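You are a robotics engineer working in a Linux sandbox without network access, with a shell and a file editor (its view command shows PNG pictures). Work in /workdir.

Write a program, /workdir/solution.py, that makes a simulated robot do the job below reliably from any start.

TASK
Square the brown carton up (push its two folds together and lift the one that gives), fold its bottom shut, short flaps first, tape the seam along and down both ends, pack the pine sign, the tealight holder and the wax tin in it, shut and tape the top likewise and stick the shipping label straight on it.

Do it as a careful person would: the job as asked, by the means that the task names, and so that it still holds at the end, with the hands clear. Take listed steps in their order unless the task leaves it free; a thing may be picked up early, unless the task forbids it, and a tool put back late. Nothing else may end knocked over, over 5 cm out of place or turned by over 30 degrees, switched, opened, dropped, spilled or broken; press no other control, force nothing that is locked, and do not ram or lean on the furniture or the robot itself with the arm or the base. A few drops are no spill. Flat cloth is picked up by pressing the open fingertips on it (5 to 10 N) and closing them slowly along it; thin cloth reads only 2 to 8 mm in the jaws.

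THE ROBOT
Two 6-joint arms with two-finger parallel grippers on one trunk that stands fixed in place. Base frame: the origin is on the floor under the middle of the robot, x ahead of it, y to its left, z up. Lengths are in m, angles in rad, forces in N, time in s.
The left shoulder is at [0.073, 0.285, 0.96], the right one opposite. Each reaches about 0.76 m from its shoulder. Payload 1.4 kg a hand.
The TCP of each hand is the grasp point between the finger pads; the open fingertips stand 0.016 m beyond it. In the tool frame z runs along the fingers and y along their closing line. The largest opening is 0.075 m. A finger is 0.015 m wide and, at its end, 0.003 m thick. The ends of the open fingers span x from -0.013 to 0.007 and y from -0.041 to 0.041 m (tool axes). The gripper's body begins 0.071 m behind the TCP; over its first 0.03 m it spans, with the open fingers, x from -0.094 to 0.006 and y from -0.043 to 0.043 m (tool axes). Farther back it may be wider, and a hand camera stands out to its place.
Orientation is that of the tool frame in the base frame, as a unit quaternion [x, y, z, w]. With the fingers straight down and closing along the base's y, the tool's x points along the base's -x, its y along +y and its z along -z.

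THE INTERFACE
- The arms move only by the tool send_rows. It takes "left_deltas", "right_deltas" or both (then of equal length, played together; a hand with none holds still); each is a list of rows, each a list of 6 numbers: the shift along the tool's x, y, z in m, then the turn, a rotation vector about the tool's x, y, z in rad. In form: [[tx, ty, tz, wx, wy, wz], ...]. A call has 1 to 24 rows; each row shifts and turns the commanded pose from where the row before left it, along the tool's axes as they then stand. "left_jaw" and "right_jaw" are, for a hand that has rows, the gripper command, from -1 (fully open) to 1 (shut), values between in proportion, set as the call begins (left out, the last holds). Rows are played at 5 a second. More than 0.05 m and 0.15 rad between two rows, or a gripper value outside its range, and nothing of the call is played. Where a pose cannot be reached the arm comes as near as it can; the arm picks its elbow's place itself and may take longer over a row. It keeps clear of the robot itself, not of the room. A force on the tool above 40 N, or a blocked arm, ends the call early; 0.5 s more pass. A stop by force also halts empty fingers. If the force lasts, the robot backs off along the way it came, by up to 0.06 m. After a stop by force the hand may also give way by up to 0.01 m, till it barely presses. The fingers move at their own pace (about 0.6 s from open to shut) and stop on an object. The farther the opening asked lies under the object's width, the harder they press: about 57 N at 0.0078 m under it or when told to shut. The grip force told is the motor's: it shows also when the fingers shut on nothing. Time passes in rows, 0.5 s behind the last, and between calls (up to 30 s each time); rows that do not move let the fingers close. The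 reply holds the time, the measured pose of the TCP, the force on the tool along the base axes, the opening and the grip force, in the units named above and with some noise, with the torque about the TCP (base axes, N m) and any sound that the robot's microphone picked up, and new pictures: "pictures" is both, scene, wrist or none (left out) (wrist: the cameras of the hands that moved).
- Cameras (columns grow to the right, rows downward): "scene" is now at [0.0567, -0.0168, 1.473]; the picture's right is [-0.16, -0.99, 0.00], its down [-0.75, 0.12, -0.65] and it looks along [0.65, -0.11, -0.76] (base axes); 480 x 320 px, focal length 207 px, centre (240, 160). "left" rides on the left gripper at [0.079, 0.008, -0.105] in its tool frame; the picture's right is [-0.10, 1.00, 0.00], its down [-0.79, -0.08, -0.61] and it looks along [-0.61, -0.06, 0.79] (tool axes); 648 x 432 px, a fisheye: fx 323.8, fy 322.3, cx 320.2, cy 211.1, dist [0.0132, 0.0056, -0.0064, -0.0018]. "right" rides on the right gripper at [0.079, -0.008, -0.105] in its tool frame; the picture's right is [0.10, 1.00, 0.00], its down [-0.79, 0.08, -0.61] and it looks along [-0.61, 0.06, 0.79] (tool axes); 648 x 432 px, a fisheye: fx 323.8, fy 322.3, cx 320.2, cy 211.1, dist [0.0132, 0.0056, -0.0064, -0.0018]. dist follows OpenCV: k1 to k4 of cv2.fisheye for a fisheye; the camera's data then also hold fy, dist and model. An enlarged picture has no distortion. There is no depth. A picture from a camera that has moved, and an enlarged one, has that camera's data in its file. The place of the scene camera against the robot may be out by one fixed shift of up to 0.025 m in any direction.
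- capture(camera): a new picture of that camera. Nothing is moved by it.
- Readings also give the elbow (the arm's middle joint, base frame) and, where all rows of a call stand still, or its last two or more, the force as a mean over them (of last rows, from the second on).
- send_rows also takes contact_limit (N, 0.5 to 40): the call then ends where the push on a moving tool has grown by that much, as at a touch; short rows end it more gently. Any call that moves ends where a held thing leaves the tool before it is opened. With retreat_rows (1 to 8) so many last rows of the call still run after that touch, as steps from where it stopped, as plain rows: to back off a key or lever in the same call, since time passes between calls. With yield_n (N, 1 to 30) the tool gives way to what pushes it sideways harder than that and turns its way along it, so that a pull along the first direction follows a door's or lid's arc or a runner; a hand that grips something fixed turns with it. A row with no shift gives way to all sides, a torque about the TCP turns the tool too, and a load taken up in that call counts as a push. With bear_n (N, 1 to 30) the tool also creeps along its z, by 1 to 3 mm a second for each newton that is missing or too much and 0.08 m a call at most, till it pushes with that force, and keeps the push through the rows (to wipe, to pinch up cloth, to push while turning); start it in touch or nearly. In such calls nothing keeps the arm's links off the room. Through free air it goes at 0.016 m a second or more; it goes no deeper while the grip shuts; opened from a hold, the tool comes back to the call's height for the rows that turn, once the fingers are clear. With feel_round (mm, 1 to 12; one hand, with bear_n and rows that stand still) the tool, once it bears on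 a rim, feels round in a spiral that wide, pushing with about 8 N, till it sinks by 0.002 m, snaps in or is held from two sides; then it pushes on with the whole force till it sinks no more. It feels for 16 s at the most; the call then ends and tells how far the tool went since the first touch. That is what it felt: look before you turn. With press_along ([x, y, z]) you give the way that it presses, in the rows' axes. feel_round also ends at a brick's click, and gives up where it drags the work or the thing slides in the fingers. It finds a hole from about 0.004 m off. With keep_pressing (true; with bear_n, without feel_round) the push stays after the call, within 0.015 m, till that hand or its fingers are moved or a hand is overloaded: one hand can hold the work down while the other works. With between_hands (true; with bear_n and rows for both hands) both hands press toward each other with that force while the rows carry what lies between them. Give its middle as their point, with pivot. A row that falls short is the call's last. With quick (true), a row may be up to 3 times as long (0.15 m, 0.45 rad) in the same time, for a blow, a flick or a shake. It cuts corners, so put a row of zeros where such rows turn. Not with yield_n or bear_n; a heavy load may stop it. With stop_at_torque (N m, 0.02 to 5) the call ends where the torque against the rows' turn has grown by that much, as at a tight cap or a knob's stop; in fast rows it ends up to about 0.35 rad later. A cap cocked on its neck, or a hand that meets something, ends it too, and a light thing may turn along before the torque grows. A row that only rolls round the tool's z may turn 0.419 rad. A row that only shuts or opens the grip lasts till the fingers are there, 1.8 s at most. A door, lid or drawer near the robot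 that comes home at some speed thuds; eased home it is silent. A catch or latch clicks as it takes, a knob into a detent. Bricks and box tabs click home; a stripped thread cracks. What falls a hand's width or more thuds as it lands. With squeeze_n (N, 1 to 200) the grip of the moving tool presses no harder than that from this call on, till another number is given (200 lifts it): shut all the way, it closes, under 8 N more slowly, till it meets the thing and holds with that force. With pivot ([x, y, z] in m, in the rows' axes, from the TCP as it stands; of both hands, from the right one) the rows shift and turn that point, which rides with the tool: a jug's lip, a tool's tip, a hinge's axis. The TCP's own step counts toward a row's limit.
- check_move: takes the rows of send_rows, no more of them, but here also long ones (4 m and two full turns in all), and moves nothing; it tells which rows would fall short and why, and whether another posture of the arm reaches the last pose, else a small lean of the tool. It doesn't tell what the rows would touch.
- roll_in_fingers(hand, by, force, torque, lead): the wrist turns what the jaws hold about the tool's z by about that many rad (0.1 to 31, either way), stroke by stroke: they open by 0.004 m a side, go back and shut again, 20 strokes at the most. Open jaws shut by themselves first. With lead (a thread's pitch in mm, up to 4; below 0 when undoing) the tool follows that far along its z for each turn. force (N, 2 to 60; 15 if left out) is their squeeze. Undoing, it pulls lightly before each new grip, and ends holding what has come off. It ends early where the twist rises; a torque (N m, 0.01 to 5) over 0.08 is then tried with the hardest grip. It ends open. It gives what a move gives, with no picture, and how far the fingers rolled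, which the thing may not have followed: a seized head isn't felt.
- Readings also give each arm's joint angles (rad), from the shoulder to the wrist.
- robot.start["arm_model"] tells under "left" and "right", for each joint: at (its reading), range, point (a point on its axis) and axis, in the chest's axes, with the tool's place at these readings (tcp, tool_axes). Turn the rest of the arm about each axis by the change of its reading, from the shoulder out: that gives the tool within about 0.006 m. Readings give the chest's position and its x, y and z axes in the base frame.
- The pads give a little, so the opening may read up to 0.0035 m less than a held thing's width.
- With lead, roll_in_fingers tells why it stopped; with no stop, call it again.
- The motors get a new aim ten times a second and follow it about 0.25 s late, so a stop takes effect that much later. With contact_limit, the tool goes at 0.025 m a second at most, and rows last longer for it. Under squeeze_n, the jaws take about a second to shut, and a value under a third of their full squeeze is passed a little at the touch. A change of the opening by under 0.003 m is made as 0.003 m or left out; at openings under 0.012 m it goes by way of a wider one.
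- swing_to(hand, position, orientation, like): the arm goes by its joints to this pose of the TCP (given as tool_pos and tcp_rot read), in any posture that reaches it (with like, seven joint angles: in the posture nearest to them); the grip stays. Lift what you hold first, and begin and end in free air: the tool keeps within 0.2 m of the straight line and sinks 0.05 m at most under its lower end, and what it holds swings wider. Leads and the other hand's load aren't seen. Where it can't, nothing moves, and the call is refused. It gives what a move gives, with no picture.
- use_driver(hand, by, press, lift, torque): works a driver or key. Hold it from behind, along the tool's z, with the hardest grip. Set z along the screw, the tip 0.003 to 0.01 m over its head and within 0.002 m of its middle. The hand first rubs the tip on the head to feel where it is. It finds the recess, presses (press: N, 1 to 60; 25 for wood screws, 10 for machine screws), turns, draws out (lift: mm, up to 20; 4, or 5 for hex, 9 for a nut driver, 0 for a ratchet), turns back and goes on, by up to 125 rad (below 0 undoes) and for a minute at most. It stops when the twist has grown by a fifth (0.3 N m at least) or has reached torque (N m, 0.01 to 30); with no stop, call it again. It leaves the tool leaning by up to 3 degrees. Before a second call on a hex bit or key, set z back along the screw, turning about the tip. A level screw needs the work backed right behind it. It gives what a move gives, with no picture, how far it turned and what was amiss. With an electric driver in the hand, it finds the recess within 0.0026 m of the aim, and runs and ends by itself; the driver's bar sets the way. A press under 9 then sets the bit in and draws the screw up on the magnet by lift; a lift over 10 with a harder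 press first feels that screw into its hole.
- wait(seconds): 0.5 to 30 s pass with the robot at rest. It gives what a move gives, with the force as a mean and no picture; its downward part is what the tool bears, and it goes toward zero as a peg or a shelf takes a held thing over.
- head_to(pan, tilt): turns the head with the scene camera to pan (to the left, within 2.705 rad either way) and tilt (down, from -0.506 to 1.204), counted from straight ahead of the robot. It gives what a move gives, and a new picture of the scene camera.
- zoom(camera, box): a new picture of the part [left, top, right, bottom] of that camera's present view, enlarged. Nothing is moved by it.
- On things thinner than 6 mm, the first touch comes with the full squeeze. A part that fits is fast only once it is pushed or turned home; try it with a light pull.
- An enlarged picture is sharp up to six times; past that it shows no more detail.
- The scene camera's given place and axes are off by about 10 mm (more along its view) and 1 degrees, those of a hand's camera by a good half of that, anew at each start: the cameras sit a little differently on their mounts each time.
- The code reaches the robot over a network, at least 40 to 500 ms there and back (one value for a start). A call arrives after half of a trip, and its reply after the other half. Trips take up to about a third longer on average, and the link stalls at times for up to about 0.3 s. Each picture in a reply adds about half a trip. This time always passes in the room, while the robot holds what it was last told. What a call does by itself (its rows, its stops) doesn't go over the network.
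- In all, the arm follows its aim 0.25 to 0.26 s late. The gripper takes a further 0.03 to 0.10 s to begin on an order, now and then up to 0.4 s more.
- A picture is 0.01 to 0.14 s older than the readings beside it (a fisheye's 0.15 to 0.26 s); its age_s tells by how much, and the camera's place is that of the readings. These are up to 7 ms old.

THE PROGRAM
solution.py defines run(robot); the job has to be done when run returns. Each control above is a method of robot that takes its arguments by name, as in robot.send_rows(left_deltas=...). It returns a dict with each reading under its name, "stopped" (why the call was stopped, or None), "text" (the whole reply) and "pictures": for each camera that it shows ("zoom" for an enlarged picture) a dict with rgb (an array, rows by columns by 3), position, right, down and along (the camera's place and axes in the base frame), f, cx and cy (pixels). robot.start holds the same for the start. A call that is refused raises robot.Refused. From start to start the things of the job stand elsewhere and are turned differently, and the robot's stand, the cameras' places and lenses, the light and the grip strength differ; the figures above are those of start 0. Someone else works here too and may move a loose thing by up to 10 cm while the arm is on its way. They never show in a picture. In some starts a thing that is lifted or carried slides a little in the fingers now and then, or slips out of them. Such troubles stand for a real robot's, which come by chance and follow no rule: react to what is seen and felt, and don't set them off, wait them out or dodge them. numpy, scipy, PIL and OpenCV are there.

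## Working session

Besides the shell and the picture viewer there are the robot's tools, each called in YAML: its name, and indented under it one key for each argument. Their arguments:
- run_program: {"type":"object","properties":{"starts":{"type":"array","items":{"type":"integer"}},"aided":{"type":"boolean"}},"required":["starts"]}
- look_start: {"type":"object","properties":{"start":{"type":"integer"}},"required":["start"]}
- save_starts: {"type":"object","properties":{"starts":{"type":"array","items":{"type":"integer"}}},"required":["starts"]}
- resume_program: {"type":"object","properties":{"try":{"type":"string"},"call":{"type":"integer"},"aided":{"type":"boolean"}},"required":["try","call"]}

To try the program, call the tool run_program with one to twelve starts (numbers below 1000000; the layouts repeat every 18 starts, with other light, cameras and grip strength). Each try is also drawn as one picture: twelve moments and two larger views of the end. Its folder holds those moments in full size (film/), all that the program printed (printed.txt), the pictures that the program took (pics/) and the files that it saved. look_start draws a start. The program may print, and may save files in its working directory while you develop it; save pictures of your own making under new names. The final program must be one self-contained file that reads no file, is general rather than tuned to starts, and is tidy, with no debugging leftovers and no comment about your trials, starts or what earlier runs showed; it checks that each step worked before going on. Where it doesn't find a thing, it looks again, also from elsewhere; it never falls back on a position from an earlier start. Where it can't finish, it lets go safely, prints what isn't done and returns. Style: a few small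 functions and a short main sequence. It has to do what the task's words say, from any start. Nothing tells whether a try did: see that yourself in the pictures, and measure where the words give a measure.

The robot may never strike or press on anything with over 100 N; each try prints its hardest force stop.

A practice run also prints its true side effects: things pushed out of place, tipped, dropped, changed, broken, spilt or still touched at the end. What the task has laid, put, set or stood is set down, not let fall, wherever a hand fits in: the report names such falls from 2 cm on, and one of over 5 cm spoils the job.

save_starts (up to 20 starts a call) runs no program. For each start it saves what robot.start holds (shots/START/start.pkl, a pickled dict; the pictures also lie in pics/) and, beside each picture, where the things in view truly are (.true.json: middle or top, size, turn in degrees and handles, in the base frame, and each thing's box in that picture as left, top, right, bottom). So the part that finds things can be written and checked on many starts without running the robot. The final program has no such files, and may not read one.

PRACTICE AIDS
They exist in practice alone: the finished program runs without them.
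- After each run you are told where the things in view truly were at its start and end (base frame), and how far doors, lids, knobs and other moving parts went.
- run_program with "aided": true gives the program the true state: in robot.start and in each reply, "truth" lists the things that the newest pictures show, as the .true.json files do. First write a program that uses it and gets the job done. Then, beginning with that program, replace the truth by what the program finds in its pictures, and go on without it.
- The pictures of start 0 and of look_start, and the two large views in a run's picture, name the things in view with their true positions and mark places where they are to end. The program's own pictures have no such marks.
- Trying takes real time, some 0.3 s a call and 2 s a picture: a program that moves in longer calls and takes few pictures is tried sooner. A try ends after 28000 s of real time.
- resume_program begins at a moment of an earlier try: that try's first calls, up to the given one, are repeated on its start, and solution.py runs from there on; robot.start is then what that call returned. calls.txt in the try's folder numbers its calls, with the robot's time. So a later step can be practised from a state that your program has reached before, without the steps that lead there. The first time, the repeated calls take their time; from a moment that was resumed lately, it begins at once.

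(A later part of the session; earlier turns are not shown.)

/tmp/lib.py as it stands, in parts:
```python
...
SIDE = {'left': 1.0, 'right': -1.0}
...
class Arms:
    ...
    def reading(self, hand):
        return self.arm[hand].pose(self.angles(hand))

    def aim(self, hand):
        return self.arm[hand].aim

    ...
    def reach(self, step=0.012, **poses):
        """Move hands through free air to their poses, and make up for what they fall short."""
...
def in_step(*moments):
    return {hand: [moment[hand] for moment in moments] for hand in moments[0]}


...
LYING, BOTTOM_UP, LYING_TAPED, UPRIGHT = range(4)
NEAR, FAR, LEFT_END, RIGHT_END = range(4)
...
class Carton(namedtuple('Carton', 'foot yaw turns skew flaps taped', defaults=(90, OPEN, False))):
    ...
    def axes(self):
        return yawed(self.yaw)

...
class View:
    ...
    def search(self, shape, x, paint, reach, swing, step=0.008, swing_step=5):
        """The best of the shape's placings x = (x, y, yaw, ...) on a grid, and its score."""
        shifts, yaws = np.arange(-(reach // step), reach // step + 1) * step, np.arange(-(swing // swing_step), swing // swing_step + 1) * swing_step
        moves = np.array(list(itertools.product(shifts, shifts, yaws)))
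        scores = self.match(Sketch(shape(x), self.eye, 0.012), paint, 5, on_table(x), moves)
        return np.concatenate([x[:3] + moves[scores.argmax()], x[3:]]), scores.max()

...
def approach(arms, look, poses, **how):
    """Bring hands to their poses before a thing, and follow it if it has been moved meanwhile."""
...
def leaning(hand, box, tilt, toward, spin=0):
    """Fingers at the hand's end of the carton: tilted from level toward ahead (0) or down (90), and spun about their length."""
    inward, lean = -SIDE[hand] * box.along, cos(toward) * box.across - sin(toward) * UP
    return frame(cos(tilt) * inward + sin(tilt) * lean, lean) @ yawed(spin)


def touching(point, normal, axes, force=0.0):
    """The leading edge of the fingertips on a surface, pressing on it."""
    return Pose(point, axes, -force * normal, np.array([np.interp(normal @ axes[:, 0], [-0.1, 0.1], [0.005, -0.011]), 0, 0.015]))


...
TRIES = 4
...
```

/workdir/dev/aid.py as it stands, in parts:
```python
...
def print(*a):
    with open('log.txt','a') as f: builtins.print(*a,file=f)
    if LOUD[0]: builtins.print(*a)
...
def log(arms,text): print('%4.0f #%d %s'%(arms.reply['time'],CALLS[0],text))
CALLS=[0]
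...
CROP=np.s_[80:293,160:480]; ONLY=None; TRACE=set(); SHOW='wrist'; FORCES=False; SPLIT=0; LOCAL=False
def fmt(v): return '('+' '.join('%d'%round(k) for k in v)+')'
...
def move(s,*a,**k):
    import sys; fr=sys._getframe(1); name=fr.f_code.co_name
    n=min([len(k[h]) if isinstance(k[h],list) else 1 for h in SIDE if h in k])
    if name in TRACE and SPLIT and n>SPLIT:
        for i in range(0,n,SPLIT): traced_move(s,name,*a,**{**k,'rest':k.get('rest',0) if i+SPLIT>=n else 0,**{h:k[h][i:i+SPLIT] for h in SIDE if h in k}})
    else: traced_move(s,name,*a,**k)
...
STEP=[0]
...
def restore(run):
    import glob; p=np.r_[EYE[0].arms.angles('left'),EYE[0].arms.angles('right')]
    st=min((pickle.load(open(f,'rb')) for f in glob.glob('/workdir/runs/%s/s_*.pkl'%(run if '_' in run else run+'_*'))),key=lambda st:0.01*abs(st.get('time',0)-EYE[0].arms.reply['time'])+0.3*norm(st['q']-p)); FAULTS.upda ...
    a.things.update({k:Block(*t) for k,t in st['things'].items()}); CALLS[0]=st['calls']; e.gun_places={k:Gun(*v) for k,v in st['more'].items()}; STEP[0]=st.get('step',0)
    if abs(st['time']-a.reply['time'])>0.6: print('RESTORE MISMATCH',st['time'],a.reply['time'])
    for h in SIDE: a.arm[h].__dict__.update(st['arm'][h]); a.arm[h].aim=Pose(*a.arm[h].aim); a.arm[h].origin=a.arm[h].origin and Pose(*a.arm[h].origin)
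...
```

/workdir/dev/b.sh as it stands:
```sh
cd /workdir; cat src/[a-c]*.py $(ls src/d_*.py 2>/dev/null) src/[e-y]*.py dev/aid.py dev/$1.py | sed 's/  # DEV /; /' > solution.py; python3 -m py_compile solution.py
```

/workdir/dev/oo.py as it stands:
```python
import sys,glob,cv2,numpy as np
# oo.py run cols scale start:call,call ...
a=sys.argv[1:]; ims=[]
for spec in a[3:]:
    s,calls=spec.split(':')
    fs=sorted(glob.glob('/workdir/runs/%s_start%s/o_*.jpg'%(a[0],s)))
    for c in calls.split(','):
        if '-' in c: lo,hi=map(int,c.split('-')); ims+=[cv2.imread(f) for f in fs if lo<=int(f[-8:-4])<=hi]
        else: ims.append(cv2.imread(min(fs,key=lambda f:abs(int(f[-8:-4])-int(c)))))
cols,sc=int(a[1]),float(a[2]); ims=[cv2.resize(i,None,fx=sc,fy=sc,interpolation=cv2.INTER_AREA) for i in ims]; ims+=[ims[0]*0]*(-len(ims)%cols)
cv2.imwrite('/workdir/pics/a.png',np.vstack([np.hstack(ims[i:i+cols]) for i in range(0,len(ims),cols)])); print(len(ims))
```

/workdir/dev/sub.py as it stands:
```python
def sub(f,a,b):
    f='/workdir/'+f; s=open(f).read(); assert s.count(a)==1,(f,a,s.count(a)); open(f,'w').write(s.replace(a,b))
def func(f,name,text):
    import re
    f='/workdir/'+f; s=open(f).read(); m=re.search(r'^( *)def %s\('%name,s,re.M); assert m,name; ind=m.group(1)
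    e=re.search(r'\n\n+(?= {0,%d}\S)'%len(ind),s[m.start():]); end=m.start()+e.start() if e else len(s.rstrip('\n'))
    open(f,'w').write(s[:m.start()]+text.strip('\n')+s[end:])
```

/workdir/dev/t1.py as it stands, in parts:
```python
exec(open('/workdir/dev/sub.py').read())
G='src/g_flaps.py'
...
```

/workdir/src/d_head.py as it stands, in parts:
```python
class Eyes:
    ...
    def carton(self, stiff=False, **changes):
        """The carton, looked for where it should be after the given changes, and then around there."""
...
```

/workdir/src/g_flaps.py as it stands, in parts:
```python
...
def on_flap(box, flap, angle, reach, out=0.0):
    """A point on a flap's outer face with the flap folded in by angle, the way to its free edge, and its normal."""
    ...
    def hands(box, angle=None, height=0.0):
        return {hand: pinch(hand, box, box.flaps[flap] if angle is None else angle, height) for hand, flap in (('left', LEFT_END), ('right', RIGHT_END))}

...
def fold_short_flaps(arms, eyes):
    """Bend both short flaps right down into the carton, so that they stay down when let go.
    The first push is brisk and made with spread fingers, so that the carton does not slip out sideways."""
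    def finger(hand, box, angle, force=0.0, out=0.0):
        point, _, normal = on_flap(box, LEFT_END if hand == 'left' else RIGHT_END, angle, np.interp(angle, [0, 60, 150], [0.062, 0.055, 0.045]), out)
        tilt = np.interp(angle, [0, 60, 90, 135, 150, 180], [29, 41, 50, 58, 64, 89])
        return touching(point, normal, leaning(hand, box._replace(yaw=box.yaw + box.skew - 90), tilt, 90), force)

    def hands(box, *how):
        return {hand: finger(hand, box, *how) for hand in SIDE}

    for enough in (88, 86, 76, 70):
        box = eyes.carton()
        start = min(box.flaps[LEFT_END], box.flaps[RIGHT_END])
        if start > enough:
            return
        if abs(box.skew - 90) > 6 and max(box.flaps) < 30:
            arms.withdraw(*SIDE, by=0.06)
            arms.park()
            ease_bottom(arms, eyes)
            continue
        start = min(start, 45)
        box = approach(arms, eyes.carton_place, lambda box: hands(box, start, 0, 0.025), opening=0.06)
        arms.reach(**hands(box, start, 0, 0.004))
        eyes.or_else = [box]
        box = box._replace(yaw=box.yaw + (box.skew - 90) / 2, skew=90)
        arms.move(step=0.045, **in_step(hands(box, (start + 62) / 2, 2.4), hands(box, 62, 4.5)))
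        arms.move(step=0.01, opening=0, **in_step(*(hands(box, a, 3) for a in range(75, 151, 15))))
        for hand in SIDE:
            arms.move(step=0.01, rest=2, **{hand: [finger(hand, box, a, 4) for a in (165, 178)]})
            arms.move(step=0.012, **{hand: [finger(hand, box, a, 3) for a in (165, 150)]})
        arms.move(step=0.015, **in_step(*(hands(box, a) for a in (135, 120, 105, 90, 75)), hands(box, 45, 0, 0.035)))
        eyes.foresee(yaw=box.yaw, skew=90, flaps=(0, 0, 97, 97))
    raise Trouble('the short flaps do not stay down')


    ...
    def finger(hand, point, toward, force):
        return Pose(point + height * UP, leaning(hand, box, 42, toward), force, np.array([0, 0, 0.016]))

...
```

```bash
cd /workdir && cat > dev/s5.py <<'E'
import re,glob,sys
for f in sorted(sum((glob.glob('/workdir/runs/%s_start*/log.txt'%r) for r in sys.argv[1:]),[]),key=lambda f:(int(f.split('start')[1].split('/')[0])%18,f)):
    t=open(f).read(); m=re.search(r'STEP 5.*?(STEP 6|FAILED|$(?!\n))',t,re.S)
    if not m: continue
    b=[l.split('BOX 1 ')[1].split(' Q')[0] for l in m[0].split('\n') if 'BOX 1' in l]
    b=[x.split('TRUE 1 ')[-1] for x in b]
    s=int(f.split('start')[1].split('/')[0])
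    print(s%18,f.split('/')[3][:3],' | '.join(re.sub(r'\s+',' ',x).replace('0.','.') for x in (b[:1]+[y for y in b[1:] if max(map(int,re.findall(r'-?\d+',y.split('[')[1].split(']')[0])))>30 or 'y7' in y][:1])))
E
ls runs | cut -c1-3 | uniq -c | awk '$1>3{printf "%s(%s) ",$2,$1}' | tail -c 300; echo; python3 dev/s5.py 209 210 211 217 227; grep -n "ease_short_flaps" src/*.py
```

```text
060(4) 064(6) 129(8) 133(8) 136(6) 141(6) 145(4) 147(6) 150(8) 155(8) 162(8) 168(8) 173(6) 176(6) 177(6) 180(8) 188(12) 194(12) 200(12) 204(12) 211(12) 212(12) 216(10) 217(12) 227(12) 
0 227 (.373 -.012) y5 a88[ 0 -4 -15 -14] | (.383 -.019) y8 a89[ 1 -3 93 96]
1 211 (.370 .038) y2 a90[ 0 -3 -12 -12] | (.378 .037) y1 a89[ 0 -3 95 95]
1 227 (.383 .028) y1 a89[ 0 -2 -16 -12] | (.392 .029) y-1 a88[ -1 -4 103 103]
2 211 (.381 -.008) y1 a89[ 2 -3 -13 -12] | (.391 -.007) y1 a88[-1 -3 92 97]
2 227 (.373 -.013) y2 a88[ 0 -3 -16 -12] | (.393 -.043) y74 a41[ 1 -3 0 3]
3 217 (.374 .031) y1 a90[ 0 -2 -12 -12] | (.380 .029) y-1 a89[ 0 -1 95 94]
3 227 (.378 .032) y-2 a90[ 0 -2 -12 -15] | (.376 .031) y-4 a88[ 0 -3 99 96]
4 217 (.435 -.014) y-3 a89[ 0 -6 -12 -12] | (.452 -.021) y-4 a88[ 0 -1 94 93]
4 227 (.435 -.015) y1 a89[ 0 -3 -15 -14] | (.457 -.017) y4 a88[-1 -3 91 98]
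5 211 (.375 .032) y-1 a89[ 2 -3 -12 -13] | (.379 .030) y-1 a88[ 2 -3 96 95]
5 217 (.379 .027) y1 a90[ 2 -3 -12 -13] | (.384 .025) y0 a89[ 1 -3 94 95]
5 227 (.380 .018) y-1 a89[ 0 -2 -12 -12] | (.387 .016) y-3 a89[ 1 -3 94 93]
6 211 (.393 .025) y0 a89[ 0 0 -12 -15] | (.390 .025) y-2 a90[-1 -6 95 96]
6 217 (.390 .030) y3 a88[ 0 -3 -14 -14] | (.384 .028) y5 a88[-4 3 93 96]
6 227 (.394 .026) y2 a89[ -4 0 -15 -12] | (.406 .027) y6 a89[-6 0 90 96]
7 211 (.405 -.022) y0 a89[ 0 -4 -15 -15] | (.411 -.026) y-0 a88[ 0 -4 92 94]
7 217 (.405 -.033) y2 a89[ 2 -2 -9 -12] | (.416 -.039) y2 a88[ 0 -1 87 95]
7 227 (.406 -.019) y-0 a90[ 1 -3 -14 -14] | (.414 -.026) y-0 a88[ 2 -2 90 93]
8 217 (.379 .022) y0 a89[ 1 -2 -14 -15] | (.389 .019) y-1 a88[-1 -2 94 97]
8 227 (.369 .014) y8 a87[ 0 -2 -15 -14] | (.376 .016) y6 a88[-1 -2 94 98]
9 217 (.381 .023) y-2 a89[ 0 -1 -15 -12] | (.382 .024) y-3 a89[ 0 -1 95 96]
9 227 (.380 .028) y-3 a89[ 2 1 -12 -12] | (.388 .027) y-3 a89[ 6 1 94 94]
10 217 (.378 .030) y2 a89[ 0 0 -12 -12] | (.380 .030) y1 a87[ 0 -2 104 105]
10 227 (.383 .025) y1 a89[ 1 -2 -14 -14] | (.387 .027) y-1 a87[ 0 -2 101 102]
11 227 (.377 .031) y0 a89[ 2 0 -13 -12] | (.389 .030) y-0 a88[ 1 0 93 94]
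12 211 (.382 .030) y1 a89[ 2 -2 -12 -12] | (.392 .030) y0 a90[ 1 -2 93 96]
13 211 (.394 .030) y2 a89[ 0 0 -12 -12] | (.404 .032) y3 a90[-1 0 95 96]
14 211 (.350 -.010) y1 a89[ 1 -1 -12 -12] | (.364 -.010) y0 a88[ 1 0 93 96]
14 211 (.349 -.010) y1 a89[ 2 -2 -12 -12] | (.363 -.011) y-1 a88[-1 -2 99 99]
14 217 (.351 -.010) y1 a89[ 1 0 -12 -12] | (.372 -.009) y1 a88[-1 0 90 97]
15 211 (.331 -.020) y0 a90[ 0 -3 -18 -13] | (.341 -.021) y-1 a89[ 0 -2 93 96]
15 217 (.342 -.020) y1 a89[ -1 0 -18 -16] | (.351 -.020) y1 a89[-1 0 93 96]
16 211 (.343 .035) y1 a89[ -1 -1 -12 -12] | (.346 .036) y-0 a87[ -1 -1 100 97]
16 217 (.332 .038) y-0 a89[ 0 -2 -12 -12] | (.335 .036) y-0 a88[ 0 -2 94 94]
17 211 (.380 .005) y1 a89[ 0 -2 -17 -12] | (.392 .003) y2 a89[-2 -2 93 95]
17 217 (.381 .002) y0 a89[ 1 -3 -12 -12] | (.390 .001) y-0 a89[ 1 -3 94 93]
src/g_flaps.py:20:def ease_short_flaps(arms, eyes, foot, bends):
src/g_flaps.py:50:    ease_short_flaps(arms, eyes, eyes.site, (-45, -6))
src/i_pack.py:122:    ease_short_flaps(arms, eyes, packing_place(arms, eyes), (-70, -25))
```

```bash
cd /workdir && python3 dev/oo.py 229 2 1.0 326:193,197,199,209 2>&1 | tail -3; ls runs/229_start326 | grep o_ | tr '\n' ' '
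```

```text
4
o_0190.jpg o_0191.jpg o_0194.jpg o_0197.jpg o_0199.jpg o_0201.jpg o_0203.jpg o_0205.jpg o_0207.jpg o_0209.jpg o_0210.jpg o_0211.jpg o_0212.jpg o_0214.jpg o_0218.jpg o_0220.jpg o_0222.jpg o_0224.jpg o_0226.jpg o_0228.jpg o_0230.jpg o_0231.jpg 
```

```bash
cd /workdir && python3 dev/oo.py 229 2 1.0 326:190,194,197,199 2>&1 | tail -3; sed -n 186,200p runs/227_start326/calls.txt | cut -c1-120
```

```text
4
186 405.8 s send_rows
187 409.5 s send_rows
188 411.9 s send_rows
189 413.6 s send_rows
190 413.9 s zoom
191 415.1 s zoom
192 421.2 s send_rows
193 423.5 s send_rows
194 423.9 s zoom
195 425.7 s send_rows
196 427.1 s send_rows
197 430.4 s send_rows
198 432.9 s send_rows
199 434.7 s send_rows
200 437.1 s send_rows
```

View /workdir/pics/a.png

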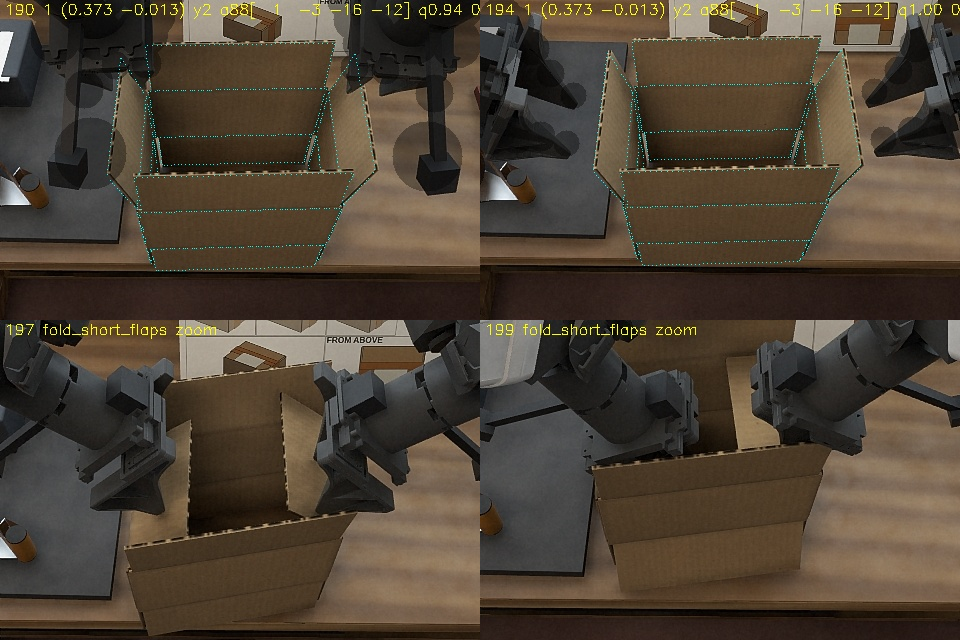

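```bash
cd /workdir && cat src/d_find.py && cat src/d_head.py
```

```text
# ---------------------------------------------------------------- finding the things

BLACK_BOARD, RED_BOARD = (0.33, 0.28, 0.015), (0.2, 0.26, 0.015)
LABEL_HEIGHT = BOARD + 0.075
PLATE_EDGE = np.array([0.156, -0.25, 0.893])
COLOUR_AND_SWING = {'pine sign': ('wood', 90), 'tealight holder': ('walnut', 45), 'wax tin': ('green', 0)}
# For each flap: the angles that it may have, and how much a degree off the expected one counts against a fit.
FLAP_ANGLES = 2 * [(range(-6, 97, 3), 0.0006)] + 2 * [(range(-45, 112, 3), 0.0012)]
MOUNT_SPREAD = 0.01


def standing(x, size, foot):
    return Block(np.array([x[0], x[1], foot + size[2] / 2]), yawed(x[2]), np.array(size) / 2)


def slab(size, foot):
    """The shape, by (x, y, yaw), of a block that stands at height foot."""
    return lambda x: solid(box_faces(standing(x, size, foot)))


def feeder(board, overhang=0.0):
    """The label feeder on the black board; the label overhangs it toward the robot."""
    return Block(board.middle + board.axes @ [0.096 - overhang / 2, 0.072, 0.045], board.axes, np.array([0.055 + overhang / 2, 0.06, 0.0375]))


def board_and_feeder(x):
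    board = standing(x, BLACK_BOARD, TABLE)
    return solid(np.vstack([box_faces(board), box_faces(feeder(board))]))


def square(middle, axes, side):
    return np.array([(middle - axes @ [side / 2, side / 2, 0], side * axes[:, 0], side * axes[:, 1])])


def good_shape(name, size, foot):
    def shape(x):
        block = standing(x, size, foot)
        top = block.middle + block.half[2] * UP
        if name == 'wax tin':
            rim, height = ring(top, block.axes, 0.028, 16), 2 * block.half[2] * UP
            wall = np.concatenate([ring(top, block.axes, 0.027, 16), np.tile(-height, (16, 1, 1))], 1)
            return np.vstack([wall, square(top, block.axes, 0.039)]), np.vstack([rim, rim - [height, ZERO]])
        return solid(box_faces(block), ring(top, block.axes, 0.0204) if size == GOODS['tealight holder'] else NOTHING)
    return shape


def gun_shape(gun):
    def top(point, z):
        return gun.roller + gun.axes @ (point + z * UP)

    handle = box_faces(Block(top(np.array([-0.231, 0.033, 0]), 0), gun.axes, np.array([0.064, 0.01, 0.018])))
    rings = [ring(top(point, z), gun.axes, radius)
             for point, z, radius in ((ROLL, 0.026, 0.053), (ROLL, 0.026, 0.0375), (ROLL, 0.029, 0.0145), (ZERO, 0.0275, ROLLER))]
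    return np.vstack([handle, square(top(ROLL, 0.026), gun.axes, 0.04)]), np.vstack([sides(handle), *rings])


def lying_gun(x):
    """The gun on its board, by (x, y, yaw) of its roll."""
    return Gun(np.array([x[0], x[1], BOARD + 0.029]) - yawed(x[2]) @ ROLL, yawed(x[2]))


def hanging_label(x):
    """The label's shape by (x, y, yaw, z) of its held end, and by how it is rolled, is pitched and droops."""
    axes = yawed(x[2]) @ turn(AHEAD, x[4])
    runs, width = [LABEL[0] / 3 * axes @ turn(LEFT, x[5] + k * x[6])[:, 0] for k in (0, 0.7, 1)], LABEL[1] * axes[:, 1]
    corners = np.cumsum([x[[0, 1, 3]] - width / 2, *runs[:2]], 0)
    faces = np.array([(corner, run, width) for corner, run in zip(corners, runs)])
    return faces, sides(faces)[[*range(7), 11]]


def leaflet(x):
    axes = yawed(x[2]) @ turn(LEFT, 30.5)
    return Block(on_table(x) + axes @ [0.1, 0, 0.154], axes, np.array([0.1, 0.211, 0.151]))


def leaflet_shape(x):
    return NO_FACES, sides(box_faces(leaflet(x))[3:4])


def plate_shape(x):
    return NO_FACES, np.array([(PLATE_EDGE, 0.35 * LEFT)])


def carton_of(box, x):
    return box._replace(foot=on_table(x), yaw=x[2], skew=x[3], flaps=tuple(x[4:]))


def carton_shape(box):
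    """The carton's shape by (x, y, yaw, skew, four flaps)."""
    return lambda x: solid(carton_of(box, x).faces())


def carton_numbers(box):
    return np.array([*box.foot[:2], box.yaw, box.skew, *box.flaps])


def fit(view, shape, colour, guess, reach, swing):
    """(x, y, yaw) of a thing of a known shape and colour."""
    paint = view.paint(colour)
    x = view.search(shape, np.array(guess, float), paint, reach, swing, max(0.004, reach / 8))[0]
    x = view.search(shape, x, paint, max(0.006, reach / 8), min(swing, 4), 0.003, 2)[0]
    return view.refine(shape, x, [0.01, 0.01, 3])


def fit_carton(view, box, reach=0.024, swing=10, stiff=False):
    """The carton near a guess; a stiff one keeps its skew and its flaps."""
    shape, paint = carton_shape(box), view.paint('card')

    def varied(x, index, values):
        return [np.concatenate([x[:index], [value], x[index + 1:]]) for value in values]

    def sharpness(x):
        return view.match(Sketch(shape(x), view.eye), paint * (box.turns == LYING), 1)[0]

    shears, folds = (box.turns in ways and not (stiff or box.taped) for ways in ((LYING, BOTTOM_UP), (BOTTOM_UP, UPRIGHT)))
    x = view.search(shape, carton_numbers(box), paint, reach, swing, 0.008 if reach < 0.05 else 0.012)[0]
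    if box.turns % 1:
        tilted = [box._replace(turns=BOTTOM_UP + tilt / 90) for tilt in range(25, 76, 4)]
        (x, _), box = max(((view.search(carton_shape(b), x, paint, 0.024, 0, 0.006), b) for b in tilted), key=lambda found: found[0][1])
        shape = carton_shape(box)
    elif shears:
        skews = (FLAT, 13, 22, 32, 43, 54, 65, 75, 83, 90, 98, 108) if box.turns == LYING else (25, 35, 45, 55, 65, 75, 82, 90, 98, 110)
        tries = varied(x, 3, [skew for skew in skews if abs(skew - box.skew) < 25])
        x = max((view.search(shape, t, paint, 0.016, 0 if box.turns == LYING else 5) for t in tries), key=lambda found: found[1])[0]
    x = view.search(shape, x, paint, 0.008, 4, 0.004, 2)[0]
    spread = [0.01, 0.01, 3, *np.where([shears and x[3] > FLAT] + [folds] * 4, 4, 1e-3)]
    x = view.refine(shape, x, spread)
    if shears and box.turns == LYING and x[3] > 50:
        skews = np.add.outer([x[3], 180 - x[3]], np.arange(-9, 10, 1.5)).flat
        x = max((t + np.pad(0.15 * (cos(t[3]) - cos(x[3])) * yawed(x[2])[:2, 1], (0, 6)) for t in varied(x, 3, skews)), key=sharpness)
    elif folds:
        for index, (guess, (angles, cost)) in enumerate(zip(box.flaps, FLAP_ANGLES[:2 if min(box.flaps[:2]) > 40 else 4]), 4):
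            x = max(varied(x, index, angles), key=lambda t: sharpness(t) - cost * min(abs(t[index] - guess), 35))
    return carton_of(box, view.refine(shape, x, spread, (2, 2)))


def fit_held_gun(view, gun, grip):
    """The gun near a guess, which is off mainly by a swing between the finger pads; its red hub leads the way."""
    def turned(x):
        spin = Rot.from_rotvec(gun.axes @ x[3:]).as_matrix()
        return Gun(grip + x[:3] + spin @ (gun.roller - grip), spin @ gun.axes)

    def fitted(swing):
        start = np.array([0, 0, 0, 0, swing, 0])
        x = start + spread * least_squares(lambda x: [*(view.project(turned(start + spread * x).hub) - hub), *x], np.zeros(6)).x
        return turned(view.refine(lambda x: gun_shape(turned(x)), x, spread, (6, 4, 3, 2)))

    spread = np.array([0.005, 0.005, 0.005, 0.02, 0.08, 0.02])
    hub = view.project(view.peak('red', gun.hub[2], 0.05, gun.hub, (0.05, 0.05)))
    return max(map(fitted, (0, -0.12, 0.12)), key=lambda gun: view.merit(gun_shape(gun), 'red'))


def plate_offset(view):
    """How far ahead of its place the edge of the robot's own plate seems to lie."""
    offsets = np.arange(-0.05, 0.05, 0.001)
    grid = PLATE_EDGE + offsets[:, None, None] * AHEAD + np.linspace(0, 0.35, 30)[:, None] * LEFT
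    return offsets[np.cumsum(view.sample(view.colour('grey'), view.project(grid)).mean(1) - 0.6).argmax()]


def calibrate(sights, mount):
    """The camera's mount that fits best to things of known size and height; a sight is (view, shape, (x, y, yaw))."""
    numbers = np.concatenate([mount / MOUNT_SPREAD, np.zeros(3 * len(sights))])

    def shapes(numbers):
        for (view, shape, x), change in zip(sights, numbers[6:].reshape(-1, 3)):
            view.remount(numbers[:6] * MOUNT_SPREAD)
            yield view, shape(x + change * [0.05, 0.05, 5])

    for reach in (6, 5, 4, 3, 2, 2):
        misses = [view.sightings(shape, reach, 0.008) for view, shape in shapes(numbers)]
        numbers = adjust(lambda numbers: np.concatenate([miss(shape) for miss, (_, shape) in zip(misses, shapes(numbers))]), numbers)
    return numbers[:6] * MOUNT_SPREAD


class Eyes:
    """The head camera, and what is known of the things on the table."""

    def __init__(self, robot, arms):
        self.robot, self.arms, self.things, self.pan, self.retries, self.lifted = robot, arms, arms.things, 0, 0, set()
        self.mount, self.whole, self.site, self.fed_label, self.label_side = np.zeros(6), None, None, None, None
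        self.box, self.or_else, self.lying_gun, self.gun_places = Carton(on_table([0.4, 0]), 0, LYING, FLAT), [], None, {}

    def hidden(self, with_load=True):
        return np.vstack([self.arms.body(hand)[:None if with_load else BODY_BALLS] for hand in SIDE])

    def overview(self):
        self.whole = View(self.robot.head_to(pan=self.pan, tilt=1.0)['pictures']['scene'], self.mount, None, self.hidden())
        return self.whole

    def look(self, point, size, with_load=True):
        """An enlarged picture that reaches size up and down from a point."""
        half = min(160, size * self.whole.focal / ((point - self.whole.eye) @ self.whole.axes[:, 2])) * np.array([1.5, 1])
        middle = np.clip(self.whole.project(point), half, [480, 320] - half)
        picture = self.robot.zoom(camera='scene', box=[int(v) for v in (*(middle - half), *(middle + half))])['pictures']['zoom']
        if burnt(picture):
            picture = unburnt(picture, self.robot.capture(camera='scene')['pictures']['scene'])
        hidden = self.hidden(with_load)
        return View(picture, self.mount, self.whole, hidden[norm(hidden[:, :3] - self.whole.eye) < norm(point - self.whole.eye) + size / 2])

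    def board(self, name, size, colour, near, swing, laden=None):
        middle = self.whole.peak(colour, BOARD, 0.22, near, (0.28, 0.32))
        view, shape = self.look(middle, 0.24), slab(size, TABLE)
        x = fit(view, laden or shape, colour, [*middle[:2], 0], 0.08, swing)
        if view.quality(shape(x), colour)[1] > 0.08:
            self.things[name] = standing(x, size, TABLE)
        expect(name in self.things, f'the {name} is not found')
        return view, shape, x

    def take_stock(self):
        """Find everything anew; gives the sights that the camera can be checked by."""
        self.overview()
        sights = [self.board('black board', BLACK_BOARD, 'black', (0.5, 0.38), 30, board_and_feeder),
                  self.board('red board', RED_BOARD, 'maroon', (0.45, -0.4), 90),
                  self.find_carton(self.whole.peak('card', TABLE + 0.03, 0.25, (0.42, 0), (0.25, 0.4)))]
        middle, self.things['feeder'] = self.box.middle, feeder(self.things['black board'], 0.03)
        self.things['leaflet'] = leaflet(fit(self.whole, leaflet_shape, 'grey', [middle[0] + 0.2, middle[1], 0], 0.13, 5))
        self.gun()
        return sights

    def survey(self):
        """Find the things, and how the camera sits: by the things' sizes and by the robot's own plate."""
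        self.mount, self.pan = np.zeros(6), (0, 0.1, -0.1)[self.retries % 3]
        self.mount[0] -= plate_offset(self.overview())
        self.mount = calibrate(self.take_stock() + [(self.whole, plate_shape, ZERO)], self.mount)
        self.take_stock()

    def gauge_arms(self):
        """The arms are not quite where they read. Find their faults from how their cameras and the head see the leaflet."""
        arms, sheet = self.arms, self.things['leaflet']
        head = self.look(sheet.middle - 0.1 * sheet.axes[:, 0], 0.2)
        sheet = leaflet(head.refine(leaflet_shape, [*(sheet.middle - sheet.axes @ [0.1, 0, 0.154])[:2], yaw_of(sheet.axes[:, 0])], [0.01, 0.01, 3]))
        head_marks, shots = marks(head.picture['rgb'], head.project, sheet), []
        for hand in SIDE:
            for pose in gauging_poses(arms, hand):
                with contextlib.suppress(Trouble):
                    arms.travel(**{hand: pose})
                    arms.reply = self.robot.wait(seconds=0.5)
                    picture = self.robot.capture(camera=hand)['pictures'][hand]
                    shots.append(hand_shot(hand, arms.angles(hand), picture, head, head_marks, sheet))
            arms.park(hand)
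            expect(sum(shot.hand == hand for shot in shots) >= 7, f'the {hand} hand does not see the leaflet')
        faults, miss = arm_faults(shots, head.eye, sheet)  # DEV print('gauge', len(shots), round(miss, 2), np.degrees(faults[:, :6]).round(1).tolist(), (1000 * faults[:, 6:]).round().tolist())
        expect(miss < 2.5, 'the arms are not gauged')
        self.mount[1] -= faults[:, 7].mean()
        faults[:, 7] -= faults[:, 7].mean()
        for hand, fault in zip(SIDE, faults):
            q = solve(hand, arms.aim(hand).tcp, arms.aim(hand).axes)[0]
            FAULTS[hand] = fault
            arms.arm[hand].aim = Pose(*chain(hand, q)[:2], ZERO, ZERO)

    def foresee(self, **changes):
        self.box = self.box._replace(**changes)
        self.things['carton'] = self.box.block()

    def shows_carton(self, view, box, plainly):
        shown, edges, colour = view.quality(solid(box.faces()), 'card')
        return shown > 0.25 and colour > 0.25 and edges > (0.16 if plainly else max(0.085, 0.04 / colour))

    def carton_place(self):
        """The carton, when only its place can have changed."""
        return self.carton(stiff=True)

    def carton(self, stiff=False, **changes):
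        """The carton, looked for where it should be after the given changes, and then around there."""
        self.foresee(**changes)
        view = self.look(self.box.block().middle, 0.19)
        box = fit_carton(view, self.box, stiff=stiff)
        if np.abs(np.subtract(box.flaps, self.box.flaps)).max() > 25:
            box = fit_carton(view, box._replace(skew=self.box.skew))
        if self.shows_carton(view, box, True):
            self.foresee(**box._asdict())
            self.or_else = []
        else:
            self.find_carton(self.box.middle, box)
        return self.box

    def find_carton(self, middle, *likely):
        """Look for the carton in a wide picture, in each of the ways that it may lie."""
        view, found = self.look(middle, 0.27), list(likely)
        for box in (self.box, *self.or_else):
            for skew in {LYING: (FLAT, 32, 54, 83), BOTTOM_UP: (90, 45)[:1 + (max(box.flaps) < 30)]}.get(box.turns, [90]):
                guess = box._replace(foot=on_table(middle), skew=skew)
                found.append(fit_carton(view, guess._replace(foot=2 * guess.foot - on_table(guess.middle)), 0.11, 40))
            found.append(fit_carton(view, box))
        box = max(found, key=lambda box: view.merit(solid(box.faces()), 'card') * (1.15 if any(box is other for other in likely) else 1))
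        expect(self.shows_carton(view, box, False), 'the carton is not found')
        self.box = box
        self.foresee()
        return view, lambda x: solid(box._replace(foot=on_table(x), yaw=x[2], skew=FLAT).faces()), carton_numbers(box)[:3]

    def good(self, name):
        """One of the goods: looked for where it was, then with the hand out of the way all over the right half of the table.
        One that has been lifted may have fallen on its side."""
        def on_board(point):
            return board.gap(on_table(point) + 0.005 * UP) < 0

        def fitted(view, middle, reach, size, swing):
            x = fit(view, good_shape(name, size, BOARD), colour, [*middle[:2], yaw_of(was.axes[:, 0])], reach, swing)
            foot = BOARD if on_board(x) else TABLE
            x = fit(view, good_shape(name, size, foot), colour, x, 0.016, min(swing, 5))
            return standing(x, size, foot), good_shape(name, size, foot)(x)

        def sought(middle, reach, confined):
            view = self.look(middle, max(reach, 0.11) + 0.05)
            view.ground = view.outline(board.corners([0.02, 0.02, 0.035])) if confined else 1 - view.outline(self.box.corners())
            good, shape = max((fitted(view, middle, reach, *way) for way in ways), key=lambda found: view.merit(found[1], colour))
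            shown, edges, coloured = view.quality(shape, colour)  # DEV overlay(view, '%s q%.2f %.2f %.2f' % (name, shown, edges, coloured), shape)
            if shown > 0.3 and edges > (0.17 if confined or reach < 0.02 else 0.24) and coloured > 0.33:
                self.things[name] = good
                return True
            return was is not board and norm((good.middle - was.middle)[:2]) < 0.008 and edges > 0.06 and coloured > 0.33

        board, (length, width, height) = self.things['red board'], GOODS[name]
        was, (colour, swing) = self.things.get(name, board), COLOUR_AND_SWING[name]
        ways = [(GOODS[name], swing)] + [((length, height, width), 90)] * (name in self.lifted and name != 'wax tin')
        if sought(was.middle, 0.11 if on_board(was.middle) else 0.012, on_board(was.middle)):
            return self.things[name]
        for aside in (0.5, 0.12):
            self.arms.park('right', aside=aside)
            if any(sought(board.middle + y * LEFT, 0.2, confined) for y, confined in ((0, True), (0, False), (0.25, False))):
                return self.things[name]
        raise Trouble(f'the {name} is not found')

    def label(self):
        """The label on its feeder; its x points away from the robot."""
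        was, shape = self.things.get('label', self.things['feeder']), slab(LABEL, LABEL_HEIGHT)
        view = self.look(was.middle, 0.15)
        x = fit(view, shape, 'white', [*view.peak('white', LABEL_HEIGHT, 0.07, was.middle, (0.11, 0.11))[:2], yaw_of(was.axes[:, 0])], 0.024, 15)
        shown, edges, coloured = view.quality(shape(x), 'white')  # DEV overlay(view, 'label q%.2f %.2f %.2f' % (shown, edges, coloured), shape(x)); print('label', x)
        expect(shown > 0.3 and edges > 0.15 and coloured > 0.5, 'the label is not found')
        self.things['label'] = standing(x, LABEL, LABEL_HEIGHT)
        self.fed_label = self.fed_label or self.things['label']
        return self.things['label']

    def label_waits(self):
        with contextlib.suppress(Trouble):
            return self.label()

    def held_label(self, tcp, axes):
        """The middle of the hanging label's free end, and the way that it points."""
        view, edge = self.look(tcp + 0.05 * axes[:, 2], 0.11, with_load=False), tcp - 0.004 * axes[:, 2]
        x = np.array([*edge[:2], yaw_of(axes[:, 2]), edge[2], 0, -np.degrees(np.arcsin(axes[2, 2])), 20])
        x = view.search(hanging_label, x, view.paint('white'), 0.02, 10, 0.004)[0]
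        x = view.refine(hanging_label, x, [0.01, 0.01, 4, 0.003, 3, 5, 10], (8, 6, 3, 2))
        shown, edges, coloured = view.quality(hanging_label(x), 'white')  # DEV overlay(view, 'held q%.2f %.2f %.2f' % (shown, edges, coloured), hanging_label(x)); print('held label', x, self.th().get('shipping label'))
        expect(edges > 0.15 and coloured > 0.4, 'the label is not seen in the hand')
        start, run = hanging_label(x)[1][-1]
        return start + run / 2, x[2]

    def stuck_label(self, place):
        """By how much the label that lies near a place on the carton is askew."""
        view, shape = self.look(place, 0.12), slab(LABEL, place[2] - 0.002)
        x = fit(view, shape, 'white', [*place[:2], self.box.yaw + 90], 0.04, 20)  # DEV overlay(view, 'stuck q%.2f %.2f %.2f' % view.quality(shape(x), 'white'), shape(x)); print('stuck', np.round(1000 * (x[:2] - place[:2])), round(x[2] - 90 - self.box.yaw, 1), self.th().get('shipping label'))
        expect(view.quality(shape(x), 'white')[2] > 0.5, 'the label is not on the carton')
        return x[2] - 90 - self.box.yaw

    def foresee_gun(self, gun):
        self.lying_gun, self.things['gun'] = gun, gun.block()

    def gun(self):
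        """The lying gun, looked for where it should be and by its red hub."""
        def shape(x):
            return gun_shape(lying_gun(x))

        board = self.things['black board'].middle
        view = self.look(board, 0.22)
        found = [fit(view, shape, 'red', [*view.peak('red', BOARD + 0.055, 0.075, board, (0.28, 0.28))[:2], 0], 0.009, 180)]
        if self.lying_gun:
            known = np.array([*self.lying_gun.hub[:2], yaw_of(self.lying_gun.axes[:, 0])])
            found += [known, fit(view, shape, 'red', known, 0.012, 5)]
        x = max(found, key=lambda x: view.merit(shape(x), 'red'))
        expect(view.quality(shape(x), 'red')[1] > 0.14, 'the tape gun is not found')
        self.foresee_gun(lying_gun(x))
        return self.lying_gun

    def held_gun(self, guess):
        view = self.look(guess.roller + guess.axes @ [-0.1, 0.03, 0], 0.14, with_load=False)
        gun = fit_held_gun(view, guess, self.arms.where('left', ZERO))
        expect(self.arms.gap('left') > 0.012 and view.quality(gun_shape(gun), 'red')[2] > 0.25, 'the tape gun is not seen in the hand')
        return gun
```

```bash
cd /workdir && python3 - <<'E'
exec(open('/workdir/dev/sub.py').read())
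sub('src/g_flaps.py','''        box = box._replace(yaw=box.yaw + (box.skew - 90) / 2, skew=90)
        arms.move(step=0.045, **in_step(hands(box, (start + 62) / 2, 2.4), hands(box, 62, 4.5)))
''','''        box = box._replace(yaw=box.yaw + (box.skew - 90) / 2, skew=90)
        arms.move(step=0.045, **in_step(hands(braced(box), (start + 62) / 2, 2.4), hands(braced(box), 62, 4.5)))
''')
sub('src/g_flaps.py','''        arms.reach(**hands(box, start, 0, 0.004))
''','''        arms.reach(**hands(braced(box), start, 0, 0.004))
''')
sub('src/g_flaps.py','''        return {hand: finger(hand, box, *how) for hand in SIDE}

    for enough''','''        return {hand: finger(hand, box, *how) for hand in SIDE}

    def braced(box):
        return box._replace(skew=92.5) if box.turns == BOTTOM_UP else box

    for enough''')
sub('src/g_flaps.py','''    The first push is brisk and made with spread fingers, so that the carton does not slip out sideways."""''',
'''    The first push is brisk, made with spread fingers and braced against the way that the carton lay flat, so that it does not slip out."""''')
sub('src/g_flaps.py','''        if abs(box.skew - 90) > 6 and max(box.flaps) < 30:''','''        if (abs(box.skew - 90) > 6 or abs(box.yaw) > 20) and max(box.flaps) < 30:''')
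E
sh dev/b.sh m3
```

```text
(no output)
```

resume_program:
  try: "227_start326"
  call: 189
  aided: true

```text
start 326: the program ran to its end; ended at 489 s after 46 calls; force stops 0; side effects: none; picture: runs/230_start326/film.png
truly, at the start (base frame, m): brown carton middle [0.426, -0.121, 0.742], turned -82.0 degrees; pine sign middle [0.388, -0.499, 0.764], turned 94.0 degrees; brown carton inside top [0.382, -0.127, 0.818], turned -82.0 degrees; tealight holder middle [0.507, -0.446, 0.775], turned 88.0 degrees; wax tin middle [0.51, -0.544, 0.769], turned 92.0 degrees; shipping label middle [0.559, 0.344, 0.83], turned -91.0 degrees; black work board middle [0.493, 0.273, 0.747], turned -91.0 degrees; red tape gun middle [0.485, 0.205, 0.784], turned -1.0 degrees; label feeder middle [0.585, 0.344, 0.792], turned -91.0 degrees; red work board middle [0.458, -0.497, 0.747], turned 92.0 degrees; brown carton right bottom flap middle [0.367, -0.311, 0.744], turned to -0.0 degrees (shut 90.0, open 0.0); brown carton back bottom flap middle [0.359, -0.282, 0.751], turned to 0.0 degrees (shut 90.0, open 0.0); brown carton back wall middle [0.447, -0.269, 0.751], turned to 178.0 degrees (shut 90.0, open 0.0)
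truly, at the end (base frame, m): brown carton middle [0.323, -0.003, 0.866], turned -80.0 degrees; pine sign middle [0.388, -0.499, 0.764], turned 94.0 degrees; brown carton inside top [0.399, 0.01, 0.911], turned -80.0 degrees; shipping label middle [0.559, 0.344, 0.83], turned -91.0 degrees; brown carton right bottom flap middle [0.413, -0.06, 0.906], turned to 100.2 degrees (shut 90.0, open 0.0); brown carton left bottom flap middle [0.386, 0.076, 0.91], turned to 94.8 degrees (shut 90.0, open 0.0); brown carton right wall middle [0.419, -0.097, 0.866], turned to 88.3 degrees (shut 90.0, open 0.0); brown carton left wall middle [0.38, 0.114, 0.866], turned to 88.3 degrees (shut 90.0, open 0.0); brown carton back bottom flap middle [0.479, 0.021, 0.954], turned to -5.9 degrees (shut 90.0, open 0.0); brown carton front bottom flap middle [0.316, -0.005, 0.954], turned to -11.6 degrees (shut 90.0, open 0.0); brown carton back wall middle [0.475, 0.02, 0.866], turned to 91.7 degrees (shut 90.0, open 0.0); brown carton right top flap middle [0.418, -0.096, 0.781], turned to 0.7 degrees (shut 90.0, open 0.0); brown carton left top flap middle [0.38, 0.113, 0.781], turned to 1.4 degrees (shut 90.0, open 0.0); brown carton back top flap middle [0.469, 0.019, 0.777], turned to 8.8 degrees (shut 90.0, open 0.0); brown carton front top flap middle [0.319, -0.004, 0.778], turned to -6.9 degrees (shut 90.0, open 0.0); black work board middle [0.493, 0.273, 0.747], turned -91.0 degrees
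truly, parts that move: brown carton right bottom flap turns from 90 (shut) to 0 (open) degrees: -0 at the start, -14.8 to 172 on the way, 100.2 at the end; brown carton back bottom flap turns from 90 (shut) to 0 (open) degrees: 0 at the start, -17.2 to 0 on the way, -5.9 at the end; brown carton back wall turns from 90 (shut) to 0 (open) degrees: 178 at the start, 88.3 to 178 on the way, 91.7 at the end; brown carton left bottom flap turns from 90 (shut) to 0 (open) degrees: -14.5 at the start, -14.5 to 172 on the way, 94.8 at the end; brown carton front bottom flap turns from 90 (shut) to 0 (open) degrees: 0.1 at the start, -26.7 to 0.1 on the way, -11.6 at the end; brown carton right wall turns from 90 (shut) to 0 (open) degrees: 88.1 at the start, 74.8 to 91.7 on the way, 88.3 at the end; brown carton left wall turns from 90 (shut) to 0 (open) degrees: 88.1 at the start, 74.8 to 91.7 on the way, 88.3 at the end; brown carton right top flap turns from 90 (shut) to 0 (open) degrees: 0.2 at the start, -6.2 to 0.8 on the way, 0.7 at the end
 414 #189 > fold_short_flaps
 414 #190 BOX 1 (0.373 -0.013) y2 a88[  1  -3 -16 -12]
 427 #197  .fold_ L(0 -20 -1)F(-7 13 4) R(-4 19 3)F(-3 -12 7) T 1 (0.387 -0.008) y17 a77[-13  -9  52  44]
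 430 #199  .fold_ L(-32 1 -54)F(-6 8 19) R(-21 -15 -52)F(-8 -7 18) T 1 (0.425 0.006) y23 a75[-26 -17  62  53]
 433 #201  .fold_ L(-40 12 -58)F(-3 2 17) T 1 (0.428 0.011) y22 a80[-27 -13  72  59]
 436 #203  .fold_ L(-40 -4 -49)F(2 1 19) T 1 (0.428 0.012) y22 a80[-27 -13  72  59]
 439 #205  .fold_ R(-26 -16 -52)F(-4 0 20) T 1 (0.429 0.006) y21 a84[-22 -10  78  70]
 441 #207  .fold_ R(-27 2 -44)F(1 -1 21) T 1 (0.429 0.006) y21 a85[-26  -9  80  71]
 445 #209  .fold_ L(-4 2 1)F(-1 -2 -5) R(-4 -1 2)F(-1 2 -4) T 1 (0.408 0.014) y20 a83[-12  -6  46  40]
 445 #210 BOX 1 (0.408 0.018) y20 a83[-7 -4 96 39] TRUE 1 (0.408 0.014) y20 a83[-12  -6  46  40]
 445 #211 BOX 1 (0.408 0.018) y20 a83[-7 -4 96 39] TRUE 1 (0.408 0.014) y20 a83[-12  -6  46  40]
 452 #213 BOX 1 (0.401 0.011) y15 a83[-7 -4 96 39] TRUE 1 (0.401 0.007) y15 a83[-12  -6  45  40] Q 0.95 0.16 0.82
 452 #214 BOX 1 (0.401 0.011) y15 a83[-7 -4 96 39] TRUE 1 (0.401 0.007) y15 a83[-12  -6  45  40]
 459 #216 BOX 1 (0.401 0.011) y15 a83[-7 -4 96 39] TRUE 1 (0.401 0.007) y15 a83[-12  -6  45  40]
 465 #221  .fold_ L(-1 0 0)F(-6 3 0) R(9 -3 11)F(6 -2 5) T 1 (0.396 0.012) y13 a91[-12  -6  66  80]
 469 #223  .fold_ L(-6 3 -11)F(-5 2 1) R(1 -5 -3)F(-8 -3 0) T 1 (0.396 0.012) y12 a92[-12  -6 135 149]
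 472 #225  .fold_ L(-2 -1 -9)F(-6 2 -1) T 1 (0.396 0.012) y12 a92[-12  -6 172 150]
 474 #227  .fold_ L(8 -8 5)F(6 -7 0) T 1 (0.396 0.015) y11 a90[-12  -6 156 153]
 477 #229  .fold_ R(0 -2 -4)F(-10 -3 0) T 1 (0.399 0.009) y10 a88[-12  -6 154 172]
 480 #231  .fold_ R(2 2 6)F(8 8 2) T 1 (0.399 0.008) y10 a88[-12  -6 154 155]
 484 #233  .fold_ L(-3 0 -1)F(0 -2 -3) R(0 -2 10)F(-5 2 -4) T 1 (0.399 0.008) y10 a88[-12  -6  95 100]
 484 #234 BOX 1 (0.399 0.013) y10 a89[-7 -4 93 98]
```

```bash
cd /workdir && cat > dev/m3.py <<'E'
LOUD=[1]; TRACE={'main'}; SHOW='zoom'; TRIES=1; FORCES=True
def finger(hand, box, angle, force=0.0, out=0.0):
    point, _, normal = on_flap(box, LEFT_END if hand == 'left' else RIGHT_END, angle, np.interp(angle, [0, 60, 150], [0.062, 0.055, 0.045]), out)
    tilt = np.interp(angle, [0, 60, 90, 135, 150, 180], [29, 41, 50, 58, 64, 89])
    return touching(point, normal, leaning(hand, box._replace(yaw=box.yaw + box.skew - 90), tilt, 90), force)
def hands(box, *how):
    return {hand: finger(hand, box, *how) for hand in SIDE}
def main(arms,eyes):
    restore('227_start326')
    box=eyes.carton(); start=-16
    box = approach(arms, eyes.carton_place, lambda box: hands(box, start, 0, 0.025), opening=0.06)
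    arms.reach(**hands(box, start, 0, 0.004))
    print({h:fmt(np.degrees(Rot.from_matrix(arms.reading(h)[1]@arms.aim(h).axes.T).as_rotvec())) for h in SIDE},{h:fmt(1000*arms.arm[h].bias) for h in SIDE})
    box = box._replace(yaw=box.yaw + (box.skew - 90) / 2, skew=90)
    for a,f in ((-8,0.5),(2,1),(12,1.7),(23,2.4),(35,3),(48,3.8),(62,4.5),(75,4.5)):
        arms.move(step=0.045,**hands(box,a,f))
        print(a,{h:fmt(np.degrees(Rot.from_matrix(arms.reading(h)[1]@arms.aim(h).axes.T).as_rotvec())) for h in SIDE})
        if a in (2,23):
            for h in SIDE:
                r=arms.robot.capture(camera=h); im=cv2.resize(r['pictures'][h]['rgb'][CROP],(480,320),interpolation=cv2.INTER_CUBIC); im=(255*(im/255)**0.7).astype(np.uint8); cv2.imwrite('o_%04d.jpg'%CALLS[0],im[...,::-1])
E
sh dev/b.sh m3
```

```text
(no output)
```

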